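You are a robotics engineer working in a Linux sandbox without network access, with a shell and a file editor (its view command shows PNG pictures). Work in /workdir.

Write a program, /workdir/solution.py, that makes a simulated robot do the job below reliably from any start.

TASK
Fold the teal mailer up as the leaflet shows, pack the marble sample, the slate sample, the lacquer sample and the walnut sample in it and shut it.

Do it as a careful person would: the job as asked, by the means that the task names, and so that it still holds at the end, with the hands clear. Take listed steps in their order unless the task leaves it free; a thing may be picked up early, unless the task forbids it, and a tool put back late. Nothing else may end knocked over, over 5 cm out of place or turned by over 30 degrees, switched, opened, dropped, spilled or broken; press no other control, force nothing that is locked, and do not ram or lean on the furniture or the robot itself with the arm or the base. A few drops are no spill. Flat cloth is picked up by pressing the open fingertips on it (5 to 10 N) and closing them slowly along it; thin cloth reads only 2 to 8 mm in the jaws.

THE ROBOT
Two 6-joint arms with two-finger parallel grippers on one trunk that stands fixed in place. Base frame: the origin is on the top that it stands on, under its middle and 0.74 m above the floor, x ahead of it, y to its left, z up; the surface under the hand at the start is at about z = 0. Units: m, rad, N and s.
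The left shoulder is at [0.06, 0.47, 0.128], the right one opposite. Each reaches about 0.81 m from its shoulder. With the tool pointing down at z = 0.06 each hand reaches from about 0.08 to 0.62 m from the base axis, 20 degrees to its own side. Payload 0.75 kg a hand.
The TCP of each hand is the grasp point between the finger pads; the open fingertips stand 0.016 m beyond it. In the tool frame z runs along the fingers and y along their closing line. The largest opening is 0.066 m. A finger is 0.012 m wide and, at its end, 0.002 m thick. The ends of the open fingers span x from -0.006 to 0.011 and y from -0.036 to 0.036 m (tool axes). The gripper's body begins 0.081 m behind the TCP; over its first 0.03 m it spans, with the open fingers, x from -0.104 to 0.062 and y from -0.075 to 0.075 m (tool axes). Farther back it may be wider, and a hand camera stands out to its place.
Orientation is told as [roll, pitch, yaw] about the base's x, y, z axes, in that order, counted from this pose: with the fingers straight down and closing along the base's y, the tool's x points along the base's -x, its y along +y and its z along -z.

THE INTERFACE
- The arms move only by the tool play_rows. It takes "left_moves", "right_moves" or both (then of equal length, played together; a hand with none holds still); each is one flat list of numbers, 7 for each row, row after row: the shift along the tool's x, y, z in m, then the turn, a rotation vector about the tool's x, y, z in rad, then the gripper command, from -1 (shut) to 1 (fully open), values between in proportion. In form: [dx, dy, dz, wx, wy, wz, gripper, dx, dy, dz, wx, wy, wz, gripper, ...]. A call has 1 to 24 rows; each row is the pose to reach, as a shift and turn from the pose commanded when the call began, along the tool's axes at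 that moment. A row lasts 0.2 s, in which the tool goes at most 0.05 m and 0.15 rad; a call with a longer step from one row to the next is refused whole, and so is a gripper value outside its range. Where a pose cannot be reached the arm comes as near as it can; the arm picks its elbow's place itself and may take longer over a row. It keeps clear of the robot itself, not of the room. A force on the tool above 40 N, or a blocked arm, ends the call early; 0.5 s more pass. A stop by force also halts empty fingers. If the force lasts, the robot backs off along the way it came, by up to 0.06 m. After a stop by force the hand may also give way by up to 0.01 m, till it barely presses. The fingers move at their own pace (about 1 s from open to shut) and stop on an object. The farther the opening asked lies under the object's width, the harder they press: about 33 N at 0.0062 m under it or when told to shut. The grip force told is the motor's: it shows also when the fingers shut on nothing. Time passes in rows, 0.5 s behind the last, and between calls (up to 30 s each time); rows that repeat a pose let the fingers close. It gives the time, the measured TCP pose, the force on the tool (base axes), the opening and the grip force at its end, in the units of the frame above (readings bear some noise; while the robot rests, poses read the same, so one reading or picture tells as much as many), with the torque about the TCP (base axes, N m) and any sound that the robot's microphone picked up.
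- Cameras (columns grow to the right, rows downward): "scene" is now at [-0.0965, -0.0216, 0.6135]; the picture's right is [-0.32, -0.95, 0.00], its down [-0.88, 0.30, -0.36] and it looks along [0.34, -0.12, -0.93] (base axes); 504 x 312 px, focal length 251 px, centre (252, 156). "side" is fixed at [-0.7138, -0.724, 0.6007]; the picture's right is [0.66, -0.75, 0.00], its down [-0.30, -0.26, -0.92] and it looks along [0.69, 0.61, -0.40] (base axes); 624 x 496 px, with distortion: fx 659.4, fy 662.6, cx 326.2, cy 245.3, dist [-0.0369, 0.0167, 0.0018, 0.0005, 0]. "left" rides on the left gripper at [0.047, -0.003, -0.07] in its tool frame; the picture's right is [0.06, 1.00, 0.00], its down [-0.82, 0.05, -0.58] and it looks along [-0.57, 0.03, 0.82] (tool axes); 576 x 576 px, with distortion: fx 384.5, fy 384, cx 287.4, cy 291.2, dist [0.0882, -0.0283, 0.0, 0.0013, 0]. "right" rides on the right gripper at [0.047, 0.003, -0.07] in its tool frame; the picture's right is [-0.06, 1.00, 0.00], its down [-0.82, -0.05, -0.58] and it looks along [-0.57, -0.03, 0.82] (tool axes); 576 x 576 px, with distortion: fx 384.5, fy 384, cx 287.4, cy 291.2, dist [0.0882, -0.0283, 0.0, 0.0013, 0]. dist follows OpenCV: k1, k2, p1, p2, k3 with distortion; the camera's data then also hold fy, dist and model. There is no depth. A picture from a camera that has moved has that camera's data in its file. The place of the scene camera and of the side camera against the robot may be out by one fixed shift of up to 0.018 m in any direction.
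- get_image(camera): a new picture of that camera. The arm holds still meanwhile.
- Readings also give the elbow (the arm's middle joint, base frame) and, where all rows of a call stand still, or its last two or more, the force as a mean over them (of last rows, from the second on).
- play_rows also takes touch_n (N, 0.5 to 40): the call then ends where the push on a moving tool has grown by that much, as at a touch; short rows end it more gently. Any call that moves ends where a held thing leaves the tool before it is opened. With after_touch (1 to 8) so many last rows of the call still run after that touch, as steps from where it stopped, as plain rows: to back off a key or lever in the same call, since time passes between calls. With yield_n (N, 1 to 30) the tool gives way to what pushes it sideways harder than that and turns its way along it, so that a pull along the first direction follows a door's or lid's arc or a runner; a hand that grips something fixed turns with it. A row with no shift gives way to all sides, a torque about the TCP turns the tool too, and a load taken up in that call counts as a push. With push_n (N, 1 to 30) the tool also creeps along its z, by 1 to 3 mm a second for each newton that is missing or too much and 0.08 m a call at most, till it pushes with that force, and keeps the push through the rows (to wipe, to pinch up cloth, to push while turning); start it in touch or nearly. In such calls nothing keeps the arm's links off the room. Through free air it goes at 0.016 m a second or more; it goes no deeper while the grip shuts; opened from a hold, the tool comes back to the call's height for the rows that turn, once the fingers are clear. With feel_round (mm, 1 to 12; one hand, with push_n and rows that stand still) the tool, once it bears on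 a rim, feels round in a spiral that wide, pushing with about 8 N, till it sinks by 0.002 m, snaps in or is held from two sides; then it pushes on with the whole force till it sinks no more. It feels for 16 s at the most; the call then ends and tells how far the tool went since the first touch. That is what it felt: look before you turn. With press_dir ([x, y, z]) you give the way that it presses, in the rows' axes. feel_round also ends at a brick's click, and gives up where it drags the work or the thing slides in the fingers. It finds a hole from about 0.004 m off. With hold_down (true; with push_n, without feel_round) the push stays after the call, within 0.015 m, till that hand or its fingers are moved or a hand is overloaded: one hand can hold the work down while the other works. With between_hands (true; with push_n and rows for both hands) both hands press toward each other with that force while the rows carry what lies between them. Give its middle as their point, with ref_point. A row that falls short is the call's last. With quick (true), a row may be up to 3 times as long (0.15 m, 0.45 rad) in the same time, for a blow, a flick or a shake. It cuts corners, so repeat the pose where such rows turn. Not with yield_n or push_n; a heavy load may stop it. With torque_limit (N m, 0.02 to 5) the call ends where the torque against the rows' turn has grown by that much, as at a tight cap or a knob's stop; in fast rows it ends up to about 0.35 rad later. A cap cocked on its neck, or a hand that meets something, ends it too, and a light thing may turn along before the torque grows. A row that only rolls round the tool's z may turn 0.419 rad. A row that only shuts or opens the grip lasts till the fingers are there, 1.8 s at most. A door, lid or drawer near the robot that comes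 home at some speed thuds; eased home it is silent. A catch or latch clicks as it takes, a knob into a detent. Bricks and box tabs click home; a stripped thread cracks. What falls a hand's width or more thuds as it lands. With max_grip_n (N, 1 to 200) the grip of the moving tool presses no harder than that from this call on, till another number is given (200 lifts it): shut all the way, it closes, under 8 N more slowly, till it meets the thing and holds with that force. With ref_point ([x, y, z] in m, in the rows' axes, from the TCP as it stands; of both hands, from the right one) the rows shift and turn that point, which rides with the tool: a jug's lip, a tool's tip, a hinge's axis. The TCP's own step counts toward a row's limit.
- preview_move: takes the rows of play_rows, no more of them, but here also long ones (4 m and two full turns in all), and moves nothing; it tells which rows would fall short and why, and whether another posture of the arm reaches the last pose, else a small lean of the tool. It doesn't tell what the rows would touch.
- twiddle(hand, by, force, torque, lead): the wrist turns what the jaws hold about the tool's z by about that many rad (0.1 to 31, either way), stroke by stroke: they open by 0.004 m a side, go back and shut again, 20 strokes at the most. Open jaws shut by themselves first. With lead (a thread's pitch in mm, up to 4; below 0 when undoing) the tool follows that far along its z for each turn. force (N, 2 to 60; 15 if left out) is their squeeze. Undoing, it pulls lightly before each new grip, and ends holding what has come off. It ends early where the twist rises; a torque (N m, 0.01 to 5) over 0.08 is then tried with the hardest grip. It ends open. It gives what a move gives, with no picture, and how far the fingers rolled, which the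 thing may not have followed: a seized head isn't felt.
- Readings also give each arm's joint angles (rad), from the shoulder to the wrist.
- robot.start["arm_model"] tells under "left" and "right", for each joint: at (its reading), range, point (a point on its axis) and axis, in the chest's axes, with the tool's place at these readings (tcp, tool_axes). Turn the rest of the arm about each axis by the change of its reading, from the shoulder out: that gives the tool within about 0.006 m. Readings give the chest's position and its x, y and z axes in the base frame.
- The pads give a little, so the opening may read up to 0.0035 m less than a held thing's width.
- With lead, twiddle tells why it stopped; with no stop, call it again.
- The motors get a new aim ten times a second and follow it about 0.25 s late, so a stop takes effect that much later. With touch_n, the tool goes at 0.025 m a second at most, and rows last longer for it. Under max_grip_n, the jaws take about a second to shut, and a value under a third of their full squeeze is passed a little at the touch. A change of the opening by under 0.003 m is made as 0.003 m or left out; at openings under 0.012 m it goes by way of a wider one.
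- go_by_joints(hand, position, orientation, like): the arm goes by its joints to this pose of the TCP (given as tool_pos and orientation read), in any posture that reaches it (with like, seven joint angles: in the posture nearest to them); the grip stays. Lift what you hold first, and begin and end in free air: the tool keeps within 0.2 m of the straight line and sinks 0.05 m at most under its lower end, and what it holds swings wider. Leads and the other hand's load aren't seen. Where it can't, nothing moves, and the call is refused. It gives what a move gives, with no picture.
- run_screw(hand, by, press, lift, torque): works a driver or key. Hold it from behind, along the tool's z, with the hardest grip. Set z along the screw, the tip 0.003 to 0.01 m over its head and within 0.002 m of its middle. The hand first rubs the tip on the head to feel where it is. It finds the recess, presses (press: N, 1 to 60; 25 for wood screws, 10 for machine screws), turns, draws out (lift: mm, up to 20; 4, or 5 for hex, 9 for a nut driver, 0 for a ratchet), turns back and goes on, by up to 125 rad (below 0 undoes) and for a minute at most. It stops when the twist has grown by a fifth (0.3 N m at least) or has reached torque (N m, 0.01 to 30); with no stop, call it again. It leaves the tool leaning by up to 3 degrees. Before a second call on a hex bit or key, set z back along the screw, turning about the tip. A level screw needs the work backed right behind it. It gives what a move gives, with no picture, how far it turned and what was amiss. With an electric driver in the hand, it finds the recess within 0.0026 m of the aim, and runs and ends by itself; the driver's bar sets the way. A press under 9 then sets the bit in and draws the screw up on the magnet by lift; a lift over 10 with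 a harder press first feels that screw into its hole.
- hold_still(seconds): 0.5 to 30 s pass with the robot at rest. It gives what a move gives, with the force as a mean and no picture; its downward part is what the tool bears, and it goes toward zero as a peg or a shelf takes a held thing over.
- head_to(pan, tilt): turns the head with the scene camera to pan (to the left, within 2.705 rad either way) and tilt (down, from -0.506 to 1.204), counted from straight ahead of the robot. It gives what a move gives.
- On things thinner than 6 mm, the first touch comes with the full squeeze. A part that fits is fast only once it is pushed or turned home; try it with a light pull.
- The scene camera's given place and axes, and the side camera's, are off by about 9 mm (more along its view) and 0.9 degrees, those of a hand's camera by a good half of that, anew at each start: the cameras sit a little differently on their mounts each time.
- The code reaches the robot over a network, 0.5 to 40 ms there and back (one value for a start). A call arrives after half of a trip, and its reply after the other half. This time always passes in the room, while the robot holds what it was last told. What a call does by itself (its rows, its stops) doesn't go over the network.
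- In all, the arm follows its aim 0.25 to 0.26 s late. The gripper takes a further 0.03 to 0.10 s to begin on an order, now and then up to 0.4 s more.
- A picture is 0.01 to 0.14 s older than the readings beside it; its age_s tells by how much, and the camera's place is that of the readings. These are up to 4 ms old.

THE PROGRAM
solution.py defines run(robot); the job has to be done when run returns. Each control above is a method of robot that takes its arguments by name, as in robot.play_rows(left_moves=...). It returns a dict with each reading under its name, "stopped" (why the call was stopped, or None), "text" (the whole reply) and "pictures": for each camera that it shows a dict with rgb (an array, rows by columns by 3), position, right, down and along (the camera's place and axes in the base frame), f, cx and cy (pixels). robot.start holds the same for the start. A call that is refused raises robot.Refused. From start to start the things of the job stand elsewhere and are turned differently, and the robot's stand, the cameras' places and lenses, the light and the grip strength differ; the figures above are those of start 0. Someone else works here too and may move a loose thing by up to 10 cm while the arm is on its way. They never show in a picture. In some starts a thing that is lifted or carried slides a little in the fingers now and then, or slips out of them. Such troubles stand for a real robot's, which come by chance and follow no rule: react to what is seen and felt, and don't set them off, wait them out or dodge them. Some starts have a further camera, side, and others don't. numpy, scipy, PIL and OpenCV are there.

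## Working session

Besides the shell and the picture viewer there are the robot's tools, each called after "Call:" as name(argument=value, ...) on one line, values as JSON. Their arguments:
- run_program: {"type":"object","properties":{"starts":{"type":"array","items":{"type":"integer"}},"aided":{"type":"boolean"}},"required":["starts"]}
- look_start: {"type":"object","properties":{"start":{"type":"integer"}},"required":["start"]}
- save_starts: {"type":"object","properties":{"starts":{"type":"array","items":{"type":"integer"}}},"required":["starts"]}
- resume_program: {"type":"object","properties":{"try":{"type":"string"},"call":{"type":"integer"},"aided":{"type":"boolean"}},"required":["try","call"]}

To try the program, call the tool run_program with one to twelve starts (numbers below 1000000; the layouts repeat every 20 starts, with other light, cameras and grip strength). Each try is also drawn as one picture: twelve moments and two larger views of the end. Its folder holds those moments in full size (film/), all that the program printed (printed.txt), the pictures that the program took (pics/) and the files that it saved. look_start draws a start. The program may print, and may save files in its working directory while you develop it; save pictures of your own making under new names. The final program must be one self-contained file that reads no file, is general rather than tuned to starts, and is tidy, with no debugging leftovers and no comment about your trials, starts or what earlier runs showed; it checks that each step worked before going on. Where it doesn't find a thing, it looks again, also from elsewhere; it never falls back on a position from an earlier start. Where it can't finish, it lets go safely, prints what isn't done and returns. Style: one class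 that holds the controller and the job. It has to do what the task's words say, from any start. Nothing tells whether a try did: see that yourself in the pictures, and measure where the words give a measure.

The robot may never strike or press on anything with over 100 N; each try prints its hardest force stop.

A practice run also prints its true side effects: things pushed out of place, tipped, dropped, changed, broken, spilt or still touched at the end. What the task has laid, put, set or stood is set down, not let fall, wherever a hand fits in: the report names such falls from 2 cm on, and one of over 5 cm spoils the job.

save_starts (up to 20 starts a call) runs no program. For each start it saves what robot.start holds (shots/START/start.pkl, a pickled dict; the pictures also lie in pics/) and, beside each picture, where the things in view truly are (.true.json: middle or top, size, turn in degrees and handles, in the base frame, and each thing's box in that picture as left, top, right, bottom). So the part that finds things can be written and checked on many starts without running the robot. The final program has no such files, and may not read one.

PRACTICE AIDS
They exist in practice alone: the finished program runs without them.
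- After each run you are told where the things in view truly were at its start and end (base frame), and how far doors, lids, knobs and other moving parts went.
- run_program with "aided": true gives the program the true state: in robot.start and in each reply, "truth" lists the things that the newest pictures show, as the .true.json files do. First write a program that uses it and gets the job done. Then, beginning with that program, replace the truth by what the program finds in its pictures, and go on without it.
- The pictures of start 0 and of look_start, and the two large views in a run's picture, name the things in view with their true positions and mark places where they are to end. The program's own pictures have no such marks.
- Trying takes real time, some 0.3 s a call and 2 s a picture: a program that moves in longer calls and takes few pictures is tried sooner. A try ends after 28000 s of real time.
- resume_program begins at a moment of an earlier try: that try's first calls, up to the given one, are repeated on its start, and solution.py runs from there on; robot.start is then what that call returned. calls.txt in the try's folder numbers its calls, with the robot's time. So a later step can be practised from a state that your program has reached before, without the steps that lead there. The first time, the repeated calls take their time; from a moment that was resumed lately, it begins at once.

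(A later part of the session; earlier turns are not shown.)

```bash
cd /workdir/src; cat d_job.py
```

```text
    # ------------------------------------------------------------------ common moves

    @staticmethod
    def require(condition, trouble):
        if not condition:
            raise RuntimeError(trouble)

    def panel(s, name, angle=None):
        """A panel's transform in the mailer frame, as it stands or at another angle."""
        return unfold(np.eye(4), s.angle if angle is None else {**s.angle, name: angle})[name]

    def approach(s, h, target, opening, above=FREE, behind=0.):
        """Travel to a stand-off from a pose in the mailer frame, and look from there until the mailer stays put."""
        def standoff():
            return s.box @ shift(above) @ target() @ shift(-behind * Z)

        s.holds[h] = None
        for _ in range(3):
            s.travel(h, standoff(), opening)
            s.look(h)
            if norm(gap(s.arm[h].goal, standoff())[:3]) < .02:
                return s.box @ target()
        raise RuntimeError('the mailer does not stay where it is seen')

    def park(s, h):
        s.holds[h] = None
        s.travel(h, attitude(array([.27, .42 if h == 'left' else -.25, .2]), 0, 0, 90), s.arm[h].opening)

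    def press_on(s, h, spot, way, force, opening=0., above=.04 * Z):
        """Hold the mailer down with the fingertips."""
        goal = s.approach(h, lambda: touching(mm(*spot), Z, *way, opening), opening, above)
        s.bear(h, goal, force)
        s.holds[h] = 'pressing'

    def lift_off(s, h):
        s.move_by(h, .045 * Z)
        s.holds[h] = None

    def slide(s, target, hands, force=8):
        """Drag the mailer with the hands that press on it; one hand can only shift it, two can also turn it."""
        before = {h: -s.arm[h].load[2] for h in hands}
        for _ in range(4):
            if len(hands) == 1:
                target = pose(s.box[:3, :3], target[:3, 3])
            way = gap(s.box, target)
            if norm(way[:2]) < .008 and abs(way[5]) < .05:
                break
            end, paths = blend(s.box, target, 1.2), {}
            count = 2 + int(max(norm(way[:3]) / .012, abs(way[5]) / .05))
            for h in hands:
                start = shift(gap(s.arm[h].goal, s.where(h))[:3] * (1, 1, 0)) @ s.arm[h].goal
                spot = at(inverse(s.box) @ start, TIP)
                pulls = [at(blend(s.box, end, (k + 1) / count), spot) - at(s.box, spot) for k in range(count)]
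                load = force * (.6 * pulls[-1] / max(norm(pulls[-1]), .01) - Z)
                paths[h] = [(shift(pull) @ start, None, load) for pull in pulls]
                paths[h].append((paths[h][-1][0], None, -force * Z))
            s.play(**paths)
            s.expect_box(target, .004 + .15 * norm(way[:2]) + .03 * abs(way[5]))
            s.look()
        for h in hands:
            s.lean_on(h, before[h])

    def grip_front_wall(s, h):
        """Take the upright front wall from above: a hold that also carries and turns the mailer."""
        if s.holds[h] == 'front wall':
            return
        v, tilt = (50, 12) if h == 'left' else (-42, 28)
        goal = s.approach(h, lambda: attitude(mm(-61.3, v, 33), tilt, -90 * SIDE[h], 90 * SIDE[h]), .05, .06 * Z)
        s.reach(h, goal)
        s.jaws(h, 0)
        s.expect('front wall', 90, 3)
        s.look()
        s.holds[h] = 'front wall'

    def carry(s, h, target, force):
        """Move the mailer by its front wall, then press it down."""
        way = gap(s.box, target)
        if norm(way[:2]) > .006 or abs(way[5]) > .04:
            s.reach(h, target @ inverse(s.box) @ s.where(h), load=-Z, step=.015)
            s.expect_box(target, .005)
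            s.look()
        s.lean_on(h, force)

    def pry(s, h, name, edge, way, push, top):
        """Lift a flat flap by the friction of one fingertip on its cut edge, so that it stays a little raised."""
        panel, edge = PANELS[name], mm(*edge, 0)
        inward = panel.inward
        radius = (panel.hinge - edge) @ inward + .003 * ('inner' in name)

        def finger_at(point):
            return attitude(point, *way, -(JAW / 2 + .001) * np.cos(rad(way[2])))

        start = s.approach(h, lambda: finger_at(edge - .012 * inward), JAW, .035 * Z)
        edge[2], axes = s.bear(h, start, 5), s.box[:3, :3]
        s.go(h, s.box @ finger_at(edge), load=axes @ (push * inward - 5 * Z), step=.005)
        rows = []
        for angle in rad(np.arange(0, top + 1, 2)):
            out, up = Z * np.sin(angle) - inward * np.cos(angle), Z * np.cos(angle) + inward * np.sin(angle)
            load = axes @ (push * (.2 * min(1, 3 * angle) * up - out))
            rows.append((s.box @ finger_at(edge + (inward + out) * radius), None, load))
        s.play(**{h: rows})
        s.move_by(h, -.025 * inward)
        s.expect(name, .33 * top, 10)
        s.look(h)

    def pushing(s, name, angle, rest, behind=0.):
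        """Row for shut fingertips that hold a flap at an angle from its outer face, against its spring."""
        panel, frame = PANELS[name], s.panel(name, angle)
        u, v, *way = ramp(angle, PUSHES[name])
        point = at(frame, mm(u, v, -behind))
        point[2] = max(point[2], .006)
        bend = np.clip(angle - rest, 0, max(0, .42 * angle + 5))
        force = CREASE * panel.length * rad(bend) / abs((panel.hinge - mm(u, v, 0)) @ panel.inward)
        return s.box @ touching(point, -frame[:3, 2], *way), None, s.box[:3, :3] @ frame[:3, 2] * force

    def overbend(s, h, name, start, top, back):
        """Push a flap far past its place and dwell there, so that the crease sets; then ease it back."""
        rest, set_ = s.angle[name], .63 * top - 4.5
        s.play(**{h: [s.pushing(name, angle, rest) for angle in np.linspace(start, top, 2 + int((top - start) / 6))]})
        for _ in range(2):
            s.insist(h)
            s.wait(4.5)
        s.dwelt(h, name)  # dev
        s.play(**{h: [s.pushing(name, angle, set_) for angle in np.linspace(top, set_ + back, 8)]})
        s.expect(name, set_, 8)

    def sweep(s, h, name, top):
        """Fold in an ear or a wing that stands upright."""
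        def behind_flap():
            return inverse(s.box) @ s.pushing(name, s.angle[name], 90, 12 if 'ear' in name else 16)[0]

        goal = s.approach(h, behind_flap, 0, behind=.06)
        s.reach(h, goal @ shift(-.03 * Z))
        s.go(h, goal, step=.012)
        s.play(**{h: [s.pushing(name, s.angle[name], 90, 6)]})
        s.overbend(h, name, s.angle[name], top, 24)
        s.draw_back(h, .075, step=.008)
        if s.holds[OTHER[h]] == 'front wall':
            s.expect('back wall', s.angle['back wall'], 5)
        s.look(h)

    # ------------------------------------------------------------------ finding the mailer

    def find_mailer(s):
        for pan in (.1, .5, -.3, .1):
            s.note(s.robot.head_to(pan=pan, tilt=1.2))
            view = s.snap('scene')
            s.expect_box(place(.15, .1, 0), .1)
            x, y, yaw = s.search(view, (.25, .35, np.pi))
            s.expect_box(place(x, y, deg(yaw)), .02)
            s.absorb([view], .001)
            if s.agreement['scene'] > .6:
                return
        raise RuntimeError('the mailer is not to be seen')

    def viewpoint(s, target, distance, way):
        """Tool pose from which the hand's camera looks at a point."""
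        return attitude(target, *way) @ shift(TIP - mm(47, 0, -70) - distance * array([-.57, 0, .82]))

    def calibrate(s, h, count=7):
        """Look at the blank from unlike postures, which shows the joints' offsets and how the camera sits."""
        room, found = s.clearance(h, .04), []
        for _ in range(400):
            u, v, distance, *way = s.chance.uniform((-.06, -.1, .22, 0, -75, -180), (.2, .16, .3, 60, 75, 180))
            way[1] -= 90 * SIDE[h]
            goal = s.viewpoint(at(s.box, (u, v * SIDE[h], 0)), distance, way)
            q, miss = s.posture(h, goal)
            camera_low = at(goal, mm(47, 0, -70))[2] < .16
            if miss < .001 and room(q, JAW) > .035 and abs(q[3]) < 1.5 and abs(q[5]) < 2.6 and not camera_low:
                found.append((goal, q * (3, 2, 2, 1, 1.5, .7)))
            if len(found) == 30:
                break
        s.require(len(found) >= count, 'no room to look at the mailer')
        chosen = [max(found, key=lambda one: one[0][2, 3])]
        while len(chosen) < count:
            chosen.append(max(found, key=lambda one: min(norm(one[1] - other[1]) for other in chosen)))
        for goal, _ in chosen:
            s.travel(h, goal, JAW)
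            s.go(h, goal)
            s.look(h, drift=.0002)
        s.park(h)

    # ------------------------------------------------------------------ back and front wall

    def lay_straight(s):
        """Bring the blank to where the right hand gets at its back ear; the left hand stays on it."""
        target = place(.08, .2, 0)
        askew = deg(gap(target, s.box)[5])
        s.press_on('left', (-15, -10, 3), (42, -10 - askew, -90), 10, .06)
        if abs(askew) > 4:
            s.press_on('right', (185, -105, 3), (42, 68 - askew, -90), 8)
            s.slide(target, HANDS)
            s.lift_off('right')
        else:
            s.slide(target, ['left'])
        s.lean_on('left', 15)

    @staticmethod
    def ear_grip(wall, ear, slant_, finger=0.):
        """The right hand's hold on the right back ear, in the mailer frame."""
        frame = unfold(np.eye(4), {'back wall': wall, 'right back ear': ear})['right back ear']
        along = array([-np.sin(rad(slant_)), np.cos(rad(slant_)), 0])
        return frame @ tool(mm(104, -113, 1.5), along, Z, TIP + Y * finger)

    def take_back_ear(s):
        for _ in range(3):
            if s.angle['right back ear'] < 12:
                s.pry('right', 'right back ear', (92, -152), (49, 112, 0), 5, 52)
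        s.require(s.angle['right back ear'] >= 12, 'the back ear does not lift')
        lower = JAW / 2 + .002
        s.reach('right', s.box @ attitude(mm(104, -170, 4), 47, 112, 0, .001 - lower), opening=JAW)
        s.go('right', s.box @ attitude(mm(104, -122, 4), 47, 112, 0, .001 - lower), step=.008)
        s.go('right', s.box @ s.ear_grip(0, 52, 15, -lower), step=.008)
        shares = (.85, .7, .55, .4, .25, .1, 0, 0, 0)
        s.play(right=[(s.box @ s.ear_grip(0, 52, 15, -share * lower), share * JAW, None) for share in shares])

    def swing_back_wall(s, first, last, rest, way, end=None):
        """Turn the back wall by its ear; with an end pose, both hands also drag the mailer there."""
        start, target = s.box, s.box if end is None else end
        holder, drag = inverse(start) @ s.arm['left'].goal, gap(start, target)[:3]
        paths, count = {h: [] for h in HANDS}, 3 + int(max(abs(last - first) / 5, norm(drag) / .01))
        for share in np.linspace(0, 1, count):
            angle, box = first + (last - first) * share, blend(start, target, share)
            axes, pull = (box @ s.panel('back wall', angle))[:3, :3], drag / max(norm(drag), .02) * (share < 1)
            bend = np.clip(angle - rest, 0, .43 * angle + 6) * np.interp(angle, (125, 150), (1, 1.3))
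            push = CREASE * PANELS['back wall'].length * rad(bend) / .052 * (axes @ (-.5, 0, 1))
            paths['left'].append((box @ holder, None, 7 * (.6 * pull - Z)))
            paths['right'].append((box @ s.ear_grip(angle, *ramp(angle, way)), None, push + 2 * pull))
        s.play(**({'right': paths['right']} if end is None else paths))
        s.expect('back wall', last, 7)
        s.expect('right back ear', ramp(last, way)[0], 7)

    def raise_back_wall(s):
        s.lay_straight()
        s.take_back_ear()
        s.swing_back_wall(0, 90, 0, EAR_RISING)
        s.look()
        s.require(s.angle['back wall'] > 65, 'the back wall does not come up with its ear')
        s.swing_back_wall(90, 52, 50, EAR_FOLDING)
        target = place(.205, .205, 0)
        s.swing_back_wall(52, 52, 50, EAR_FOLDING, target)
        s.expect_box(target, .008)
        s.look()
        s.lift_off('left')
        s.press_on('left', (-108, -50, 3), (44, 0, 180), 12)
        s.swing_back_wall(52, 156, 50, EAR_FOLDING)
        s.wait(9)
        s.dwelt('right', 'back wall')  # dev
        s.swing_back_wall(156, 92, 95, [(90, -15, 40), (157, -41, 42)])
        s.look()
        # The ear has been bent backwards; bend it forwards again.
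        s.play(right=[(s.box @ s.ear_grip(90, ear, 38), None, FREE) for ear in range(-10, 60, 8)])
        s.wait(4)
        s.play(right=[(s.box @ s.ear_grip(90, ear, 38), None, FREE) for ear in (46, 38, 30)])
        s.let_go('right', .03, .05)
        s.move_by('right', -.05 * Y, opening=0)
        s.expect('back wall', 86, 5)
        s.expect('right back ear', 19, 8)
        s.look('right')
        s.require(s.angle['back wall'] > 72, 'the back wall does not stay up')

    def raise_front_wall(s):
        s.slide(place(.25, .21, 0), ['left'])
        s.press_on('right', (5, -112, 3), (42, 85, 0), 22, above=mm(0, -40, 40))
        s.lift_off('left')
        for _ in range(3):
            if s.angle['front wall'] < 7:
                s.pry('left', 'front wall', (-124, -72), (54, -6, 180), 9, 50)
        s.require(s.angle['front wall'] >= 7, 'the front wall does not lift')
        s.reach('left', shift(s.box[:3, :3] @ mm(-22, 0, 0)) @ s.pushing('front wall', 5, 90)[0], opening=0)
        s.overbend('left', 'front wall', 5, 145, -8)
        s.move_by('left', mm(-30, 0, 50))
        for side in HANDS:
            s.expect(f'{side} front ear', -15, 8)
        s.look('left')
        s.require(s.angle['front wall'] > 72, 'the front wall does not stay up')

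    # ------------------------------------------------------------------ ears and side walls

    def hold_for(s, h, target):
        """Let the other hand hold the mailer, at a place where this hand can work on its own side."""
        other = OTHER[h]
        if s.holds[other] == 'pressing':
            s.lift_off(other)
        if s.holds[h] == 'front wall':
            s.let_go(h, .04, .07)
            s.park(h)
        s.grip_front_wall(other)
        if s.holds[h] == 'pressing':
            s.move_by(h, mm(0, 30 * SIDE[h], 40))
            s.holds[h] = None
        s.carry(other, target, 15 if other == 'left' else 18)

    def fold_ears(s, h):
        s.hold_for(h, place(.255, .208, 0) if h == 'right' else place(.25, .085, -1))
        for name, top in ((f'{h} back ear', 150), (f'{h} front ear', 143)):
            for attempt in range(2):
                if s.angle[name] < 80:
                    s.sweep(h, name, top + 6 * attempt)
            s.require(s.angle[name] > 70, f'the {name} does not stay in')

    def straighten_back_wall(s, h):
        """Push the back wall upright by a lid wing, so that its ear lies flat under the side wall."""
        name, sign = f'{h} lid wing', SIDE[h]

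        def behind(wall):
            frame = unfold(np.eye(4), {**s.angle, 'back wall': wall})[name]
            return touching(at(frame, mm(185, sign * 120, -3)), -frame[:3, 2], 62, -sign * 78, 180)

        s.go(h, s.approach(h, lambda: behind(s.angle['back wall'] - 7), 0, mm(0, sign * 55, 0)), learn=False)
        s.go(h, s.box @ behind(94), step=.015, repeat=3)
        s.go(h, s.box @ behind(78), step=.008)
        s.move_by(h, mm(0, sign * 40, 0))
        s.expect('back wall', 86, 4)
        s.look(h)

    def rolling(s, h, outer, top, inner, reach, tilt, forward, opening, inward, down):
        """Row for a finger that pushes on a side wall, given the angles of its three folds."""
        sign, total = SIDE[h], outer + top + inner

        def way(angle):
            return array([0, sign * np.cos(rad(angle)), np.sin(rad(angle))])

        hinge, normal = mm(-10 - (tilt - 2) / 5.3, sign * 98.3, 1.5), way(total + 90)
        point = hinge + (63 * way(outer) + 6.8 * way(outer + top) + reach * way(total) - 1.5 * normal) / 1000
        point -= normal * (58 - reach) / 1000 * np.tan(rad(max(0, 110 - tilt - total)))
        along = slant(tilt, -90 * sign) * np.cos(rad(forward)) + X * np.sin(rad(forward))
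        closing, opening = slant(tilt + 90, -90 * sign), opening / 1000
        if outer == 90 and tilt < 54:
            opening = min(opening, ((hinge - point)[1] * sign + .002) / abs(closing[1]))
        goal = s.box @ tool(point, along, -sign * closing, TIP - sign * Y * opening / 2)
        return goal, opening, s.box[:3, :3] @ (0, -sign * inward, -down)

    def roll(s, h, table):
        for a, b in zip(table, table[1:]):
            s.play(**{h: [s.rolling(h, *knot) for knot in np.linspace(a, b, 7)[1:]]})
            s.dwelt(h, str(b[:3]))  # dev

    def expect_side(s, h, angles, spread):
        for name, angle in zip(('outer wall', 'wall top', 'inner wall'), angles):
            s.expect(f'{h} {name}', angle, spread)

    def fold_side(s, h):
        sign, inner = SIDE[h], f'{h} inner wall'
        s.hold_for(h, place(.255, .212, 0) if h == 'right' else place(.25, .09, -10))
        for _ in range(3):
            if s.angle[inner] < 12:
                s.pry(h, inner, (-22, sign * 226), (49, -90 * sign, 90 + 90 * sign), 5, 64)
        s.require(s.angle[inner] >= 12, f'the {inner} does not lift')
        s.move_by(h, mm(-20, sign * 10, 0))
        if h == 'right':
            s.carry('left', place(.27, .19, 0), 15)
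        if s.angle['back wall'] < 81:
            s.straighten_back_wall(h)
        under = s.approach(h, lambda: attitude(mm(-20, sign * 212, 8), 45, -90 * sign, 90 + 90 * sign), 0,
                           mm(0, sign * 25, 35))
        s.reach(h, shift(s.box[:3, :3] @ mm(0, sign * 25, 0)) @ under)
        s.go(h, under, step=.008)
        s.roll(h, SIDE_RISING)
        s.wait(3)
        s.go(h, s.rolling(h, 15, 0, 26, 42, 45, 0, 0, 0, 0)[0], load=FREE, step=.02)
        s.expect_side(h, (36, 0, 26), 8)
        s.look(h)
        first, opening, _ = s.rolling(h, *SIDE_CORNER[0])
        s.go(h, shift(s.box[:3, :3] @ mm(0, sign * 10, 0)) @ first, opening)
        s.reach(h, first)
        s.roll(h, SIDE_CORNER)
        s.wait(8)
        s.expect_side(h, (90, 90, 36), 5)
        s.look()
        s.latch_side(h)

    def latch_side(s, h):
        """Pinch the inner wall against the outer one, rocking so that its tabs clear the floor and drop into it."""
        s.roll(h, SIDE_PINCH)
        upright, heard = s.rolling(h, 90, 90, 90, 32, 0, 26, 66, 0, 0)[0], s.clicks

        def rocked(angle):
            return turn(s.box[:3, 0], -SIDE[h] * rad(angle), at(upright, TIP)) @ upright

        for _ in range(3):
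            s.play(**{h: [(shift(Z * angle / 5000) @ rocked(angle), 0, Z * angle / 5)
                          for angle in (0, 0, 2, 4, 6, 8, 10, 12, 14, 14)]})
            s.dwelt(h, 'pinched')  # dev
            if s.width(h) < .013:
                break
            s.go(h, s.arm[h].goal, s.width(h) + .006, FREE, repeat=1)
            s.go(h, upright)
        s.play(**{h: [(rocked(angle), 0, FREE) for angle in (10, 6, 2, 2)]})
        if s.clicks < heard + 2:
            s.play(**{h: [(rocked(angle), 0, -4 * Z) for angle in (0, -2, -4, -4)]})
        s.dwelt(h, 'level')  # dev
        s.go(h, upright, .04, FREE, repeat=2)
        s.draw_back(h, .06)
        s.expect_side(h, (90, 82, 98), 4)
        s.look(h)
        s.require(s.clicks >= heard + 2, f'the tabs of the {h} wall have not clicked')
```

```bash
cd /workdir/src; cat dev.py fake.py mk.sh lay.py rp.py draw.py; cat ../lg.sh
```

```text
import builtins, pickle, os, sys, time, traceback
np.set_printoptions(precision=1, suppress=True, linewidth=200)
_log = open('log.txt', 'w'); _looks = open('looks.pkl', 'wb')
def print(*a): builtins.print(*a, file=_log, flush=True)
def short(n): return ''.join(w[:2] if w in ('wall', 'wing') else w[0] for w in n.split())
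def true_box(T, ang):
    m = T['teal mailer']; F = unfold(np.eye(4), ang); P = [((0, 0), m['centre'])]
    for n, p in PANELS.items():
        t = T.get('teal mailer ' + n)
        if t and 'ear' not in n and 'wing' not in n and (p.parent == 'floor' or p.parent in ang and abs(ang[p.parent]) < 1 and abs(ang.get(PANELS[p.parent].parent, 0)) < 1 and abs(ang.get('back wall', 9)) < 1): P.append((at(F[n], p.hinge)[:2], t['pivot']))
    a = array([complex(*p[0]) for p in P]); b = array([complex(*p[1][:2]) for p in P])
    r = ((b - b.mean()) * np.conj(a - a.mean())).sum() + .001 * np.exp(1j * rad(m['yaw'] + 90)); r /= abs(r); o = b.mean() - r * a.mean()
    return place(o.real, o.imag, deg(np.angle(r)))
class Dev(MailerPacker):
    VERBOSE = False
    def __init__(s, robot, resume=None):
        s.n = 0; s.T = {}; s.shots = []; s.fresh = {}; s.shown = {}
        if resume: s.__dict__.update(pickle.load(open('/workdir/runs/%s/state_%s.pkl' % resume, 'rb'))); s.robot = robot
        else: MailerPacker.__init__(s, robot)
    def note(s, reply):
        s.n += 1; MailerPacker.note(s, reply)
        for l in reply['text'].split('\n'):
            if re.search('^heard|stopped|short by', l): print('  !!', s.n, s.who(), l.replace('; the commanded pose is now the measured one', '').replace('out of reach, approached as far as the arm can', 'short')[:150])
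    def picture(s, c):
        reply = s.robot.get_image(camera=c); s.n += 1; p = reply['pictures'][c]
        s.fresh.update({t['name']: t for t in reply.get('truth', [])})
        s.shots.append((s.n, c, {k: v for k, v in p.items() if k != 'rgb'}, {k: v for k, v in s.last.items() if k not in ('pictures', 'truth', 'text', 'arm_model')}))
        return p
    def who(s):
        f = sys._getframe(1); names = []
        while f:
            n = f.f_code.co_name
            if n not in ('who', 'note', 'send', 'play', 'look', 'absorb', 'fitted', 'go', 'dwelt', 'routed', 'run', '<lambda>', 'travel') and f.f_globals is globals(): names.append(n)
            f = f.f_back
        return '<'.join(names[:2])
    def routed(s, h, least, first, last):
        if least[0] > .5 or s.VERBOSE: print('  route', s.who(), h, 'cost %.1f ends %.0f %.0f' % (least[0], first * 1000, last * 1000))
    def hand(s, h):
        T = s.where(h); e = gap(s.arm[h].goal, T)
        return '%s tip %s err %s F %.0f w %.1f' % (h[0], at(inverse(s.box), at(T, TIP)) * 1000, s.box[:3, :3].T @ e[:3] * 1000, norm(s.last[h + '_wrist_force']), s.width(h) * 1000)
    def truth(s):
        T, s.fresh = s.fresh, {}; s.T.update(T)
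        ang = {n[12:]: t['now'] for n, t in T.items() if 'now' in t and n.startswith('teal mailer')}
        return T, ang, true_box(T, ang) if 'teal mailer' in T else None
    def dwelt(s, h, tag):
        if not s.VERBOSE: return print('  at', s.n, tag, s.hand(h))
        for c in ('scene', h): s.picture(c)
        s.shots = []; T, ang, B = s.truth(); ch = {short(n): a for n, a in ang.items() if abs(a - s.shown.get(n, 0)) > 2}; s.shown.update(ang)
        print('  at', s.n, tag, s.hand(h), ch, 'box', B is not None and gap(s.box, B)[[0, 1, 5]] * (1000, 1000, 57.3))
    def absorb(s, views, drift):
        prior = dict(state=s.state.copy(), doubt=s.doubt.copy(), angle=dict(s.angle), box=s.box, seen={h: s.arm[h].seen_at for h in HANDS}, drift=drift); t0 = time.process_time()
        MailerPacker.absorb(s, views, drift)
        T, ang, B = s.truth()
        pickle.dump(dict(prior=prior, shots=s.shots[-len(views):], truth=(ang, B), who=s.who(), post=s.state.copy(), n=s.n), _looks); _looks.flush(); s.shots = []
        e = gap(B, s.box)[[0, 1, 5]] * (1000, 1000, 57.3) if B is not None else '?'
        ch = ' '.join('%s %.0f(%+.0f)' % (short(n), a, s.angle[n] - a) for n, a in ang.items() if abs(a - s.shown.get(n, 0)) > 3 or abs(s.angle[n] - a) > 5)
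        s.shown.update({n: a for n, a in ang.items() if abs(a - s.shown.get(n, 0)) > 3}); tilt = T.get('teal mailer', {}).get('tilt')
        print('L', s.n, s.who(), (s.state[PLACE] * (1000, 1000, 57.3)).round().astype(int), 'e', e, ' '.join('%s%.0f' % (c[0], 100 * a) for c, a in s.agreement.items()), ch, 'TILT %s' % tilt if tilt else '')
    def fitted(s, views, best): pass
    def bear(s, h, goal, force):
        z = MailerPacker.bear(s, h, goal, force); print('  bear', s.who(), 'z %.1f' % (z * 1000), s.hand(h)); return z
    def mark(s, name):
        s.wait(.5)
        d = {k: v for k, v in s.__dict__.items() if k != 'robot'}; d['last'] = {k: v for k, v in s.last.items() if k != 'pictures'}
        pickle.dump(d, open('state_%s.pkl' % name, 'wb')); print('MARK', name, 'call', s.n, 't', s.last['time_s'])
    def steps(s, *steps):
        for name, *args in steps:
            try: getattr(s, name)(*args)
            except Exception as e:
                print('FAILED', name, args, repr(e), '' if isinstance(e, RuntimeError) else traceback.format_exc())
                if isinstance(e, RuntimeError): s.look(*HANDS); s.mark('failed')
                return False
            s.mark('_'.join([name, *map(str, args)]))
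        return True
"""dry run: ideal arm, looks believe the expectations. usage: fake.py layout"""
import pickle,numpy as np,sys,os,json,glob
sys.path[:0]=['/workdir/src','/workdir/dev']
from scipy.spatial.transform import Rotation
import plan
from lay import L
n=int(sys.argv[1]) if len(sys.argv)>1 else 0
os.makedirs('/tmp/fk%d'%n,exist_ok=True); src=open('/workdir/solution.py').read(); os.chdir('/tmp/fk%d'%n)
M={}; exec(compile(src,'solution.py','exec'),M); D=M['Dev']; HANDS=M['HANDS']
real_absorb=M['MailerPacker'].absorb; count=[0]
def absorb(s,views,drift):
    count[0]+=1
    if count[0]<4 and not RES: st=s.state.copy(),s.doubt.copy(); real_absorb(s,views,drift); s.state,s.doubt=st
    if count[0]==1 and not RES: m=L[n]['teal mailer']; s.expect_box(M['place'](*m['centre'][:2],m['yaw']+90),.001)
    s.box,s.angle=s.shape(s.state); s.agreement={v.camera:1 for v in views}
    for h in HANDS: s.arm[h].goal=s.forward(h,s.arm[h].q+s.offset(h))
D.absorb=absorb; D.dwelt=lambda *a:0; D.bear=M['MailerPacker'].bear
snap=D.snap
D.snap=lambda s,c: snap(s,c) if count[0]<4 else M['SimpleNamespace'](camera=c)
RES=[]
class Fake:
    class Refused(Exception): pass
    def __init__(s):
        s.start=pickle.load(open('/workdir/shots/%d/start.pkl'%n,'rb')); s.st=dict(s.start); s.st['text']=''; s.j=None
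    def bind(s,j):
        s.j=j; s.T={h:j.arm[h].aim for h in HANDS}; s.q={h:j.arm[h].q for h in HANDS}; s.w={h:j.arm[h].opening for h in HANDS}; s.st.update(j.last); s.st['text']=''
    def head_to(s,**k): return dict(s.st)
    def get_image(s,camera): return {'pictures':s.start['pictures']}
    def hold_still(s,seconds): assert .5<=seconds<=30; s.st['time_s']+=seconds; return dict(s.st)
    def play_rows(s,**k):
        j=s.j; T0=dict(s.T); R={h:np.reshape(k[h+'_moves'],(-1,7)) for h in s.T if h+'_moves' in k}; worst={}; who=j.who()
        for i in range(len(next(iter(R.values())))):
            for h in R:
                r=R[h][i]; T=T0[h]@M['pose'](M['spin'](r[3:6]),r[:3]); d=M['gap'](s.T[h],T); assert np.linalg.norm(d[:3])<.05 and np.linalg.norm(d[3:])<.15
                s.T[h]=T; s.q[h],e=j.solve(h,T,s.q[h]); s.w[h]=(r[6]+1)*.033
                if e>.003: worst[h[0]+':fakeik']=-e*1000
            if i%2==0 and os.environ.get('CLEAR'):
                H={h:(j.forward(h,s.q[h]+j.offset(h)-j.arm[h].lead),s.w[h]) for h in s.T}
                for d,w in plan.check(j.box,j.angle,H,seeds=s.q)[0]:
                    if (w[0] in ''.join(h[0] for h in R) or 'hand' in w) and not(w[2:4] in('f+','f-') and d>-5): worst[w]=min(worst.get(w,99),d)
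        bad=sorted((d,w) for w,d in worst.items() if d<2)
        if bad: M['print']('CLEAR',who,plan.fmt(bad,3))
        for h in R:
            q=s.q[h]-j.arm[h].lead*(1 if j.arm[h].load.any() else .9); T=j.forward(h,q)
            s.st[h+'_tool_pos']=list(T[:3,3]); s.st[h+'_orientation']=Rotation.from_matrix(T[:3,:3]@np.diag([-1.,1,-1])).as_euler('xyz')
            s.st[h+'_joint angles']=np.insert(q,2,0); s.st[h+"_wrist_force"]=[0,0,0]; s.st[h+"_grip_width"]=max(s.w[h],.039 if j.carrying else .0018)
        s.st['time_s']+=.5+.2*len(R[h]); j.clicks+=2*('latch' in who)
        return dict(s.st)
F=Fake(); init=D.__init__
def init2(s,robot,resume=None):
    init(s,robot,resume); F.bind(s)
    if resume: RES.append(1)
D.__init__=init2
M['run'](F); last=None
for l in open('log.txt'):
    if l!=last and not l.startswith('MARK'): print(l.rstrip()[:170])
    last=l
print('time %.0f'%F.st['time_s'])
#!/bin/sh
# mk.sh 'python body of run'
cd /workdir/src; cat a_head.py a2_tables.py b_arms.py c_eyes.py d_job.py $(ls e_*.py 2>/dev/null) dev.py > ../solution.py
printf 'def run(robot):\n    %s\n' "$1" >> ../solution.py; python3 -m py_compile ../solution.py
import json,glob,numpy as np
L={}
for n in range(20):
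    T={}
    for f in glob.glob('/workdir/shots/%d/pics/*.true.json'%n):
        t=json.load(open(f)); T.update({x['name']:x for x in (t if isinstance(t,list) else t['things'])})
    L[n]=T
if __name__=='__main__':
  print([ {k:v for k,v in t.items() if k!='box'} for n,t in L[0].items() if 'mailer' not in n and 'sample' not in n[-7:] and 'towel' not in n and 'pyj' not in n])
  for n,T in L.items():
    m=T['teal mailer']; o=[(k[:9],t.get('centre',t.get('top'))[:2],t.get('yaw'),t.get('size') if n<2 else '') for k,t in T.items() if 'leaf' in k or 'board' in k]
    print(n,m['centre'][:2],m['yaw']+90,o)
"""rp.py run start n1,n2,.. : replay looks, draw overlays to /tmp/m.png"""
import pickle,json,glob,time,sys
src=''.join(open('/workdir/src/'+f).read() for f in('a_head.py','a2_tables.py','b_arms.py','c_eyes.py'))
exec(src); exec(open('/workdir/src/draw.py').read())
np.set_printoptions(precision=1,suppress=True,linewidth=200)
MailerPacker.fitted=lambda *a:0
def looks(d):
    f=open(d+'/looks.pkl','rb')
    while True:
        try: yield pickle.load(f)
        except EOFError: return
def make(start):
    class R: pass
    R.start=pickle.load(open('/workdir/shots/%d/start.pkl'%(start%20),'rb')); return MailerPacker(R)
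def files(d):
    calls=[int(l.split()[0]) for l in open(d+'/calls.txt') if 'get_image' in l]
    pics=sorted([f for f in glob.glob(d+'/pics/*.png') if '/000_' not in f],key=lambda f:int(f.split('/')[-1].split('_')[0]))
    return dict(zip(calls[::-1],pics[::-1]))
def views(s,d,L):
    out=[]; F=files(d)
    for n,c,p,last in L['shots']:
        s.last=last; p=dict(p); p['rgb']=cv2.imread(F[n])[...,::-1]; s.picture=lambda c:p
        v=s.snap(c); v.w=s.width(c) if c in HANDS else 0; out.append(v)
    return out
def restore(s,L):
    P=L['prior']; s.state,s.doubt,s.angle,s.box=P['state'].copy(),P['doubt'].copy(),dict(P['angle']),P['box']
    for h in HANDS: s.arm[h].seen_at=P['seen'][h]
if __name__=='__main__':
    d='/workdir/runs/%s_start%s'%tuple(sys.argv[1:3]); s=make(int(sys.argv[2])); want=[int(x) for x in sys.argv[3].split(',')]; ims=[]; cams=sys.argv[4] if len(sys.argv)>4 else 'lr'
    for L in looks(d):
        if L['n'] not in want: continue
        restore(s,L); V=views(s,d,L); s.absorb(V,L['prior']['drift'])
        print(L['n'],{k:round(float(v),2) for k,v in s.agreement.items()},{n:(round(a),round(s.angle[n]-a)) for n,a in L['truth'][0].items() if abs(s.angle[n]-a)>4})
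        for v in V:
            if v.camera[0] in cams:
                im=overlay(s,v,s.state,.75 if v.q is not None else 2,'%d %s'%(L['n'],v.camera))
                if v.q is None:
                    c=project(v,s.camera_pose(v,s.state),at(s.box,(.05,0,.05)))[0]*2; im=cv2.getRectSubPix(im,(432,432),(float(c[0]),float(c[1])))
                ims.append(im)
    cols=min(4,len(ims)); ims+=[0*ims[0]]*(-len(ims)%cols)
    cv2.imwrite('/tmp/m.png',np.vstack([np.hstack(ims[i:i+cols]) for i in range(0,len(ims),cols)]))
def overlay(s,v,state,k=1.,text=''):
    im=cv2.resize(np.uint8(v.rgb.clip(0,255)*(.6+.4*v.clear[...,None]))[...,::-1].copy(),None,fx=k,fy=k,interpolation=cv2.INTER_CUBIC if k>1 else cv2.INTER_AREA)
    for p in (v.edges.data[:-1,:2]+.5)*k: im[min(int(p[1]),im.shape[0]-1),min(int(p[0]),im.shape[1]-1)]=(255,0,0)
    frames=array(list(unfold(*s.shape(state)).values())); cam=s.camera_pose(v,state); ch=s.visible(v,cam,frames)
    px=s.rim_in(v,cam,frames,ch)[2]; c=s.compare(v,state,frames,ch)
    for p,ok in zip(px,c.apart<2*c.noise): cv2.circle(im,tuple(np.int32((p+.5)*k).tolist()),1 if v.q is None else 2,(0,255,0) if ok else (0,0,255),-1)
    if v.q is not None:
        T=s.forward(v.camera,v.q+state[OFFSET[v.camera]])
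        for p in project(v,cam,at(T,[(x,y*getattr(v,'w',s.width(v.camera))/2,.016) for x in(-.001,.011) for y in(1,-1)]))[0]: cv2.circle(im,tuple(np.int32((p+.5)*k).tolist()),1,(0,255,255),-1)
    cv2.putText(im,text,(4,14),0,.5,(255,255,255),1)
    return im
#!/bin/sh
# lg.sh run start [from-mark]
sed -n "/${3:-.}/,\$p" /workdir/runs/$1_start${2:-0}/log.txt | sed -E "s/'//g; s/  +/ /g; s/\[ /[/g; s/ \]/]/g; s/\.( |\])/\1/g; s/<steps//; s/raise_//g" | cut -c1-170
```

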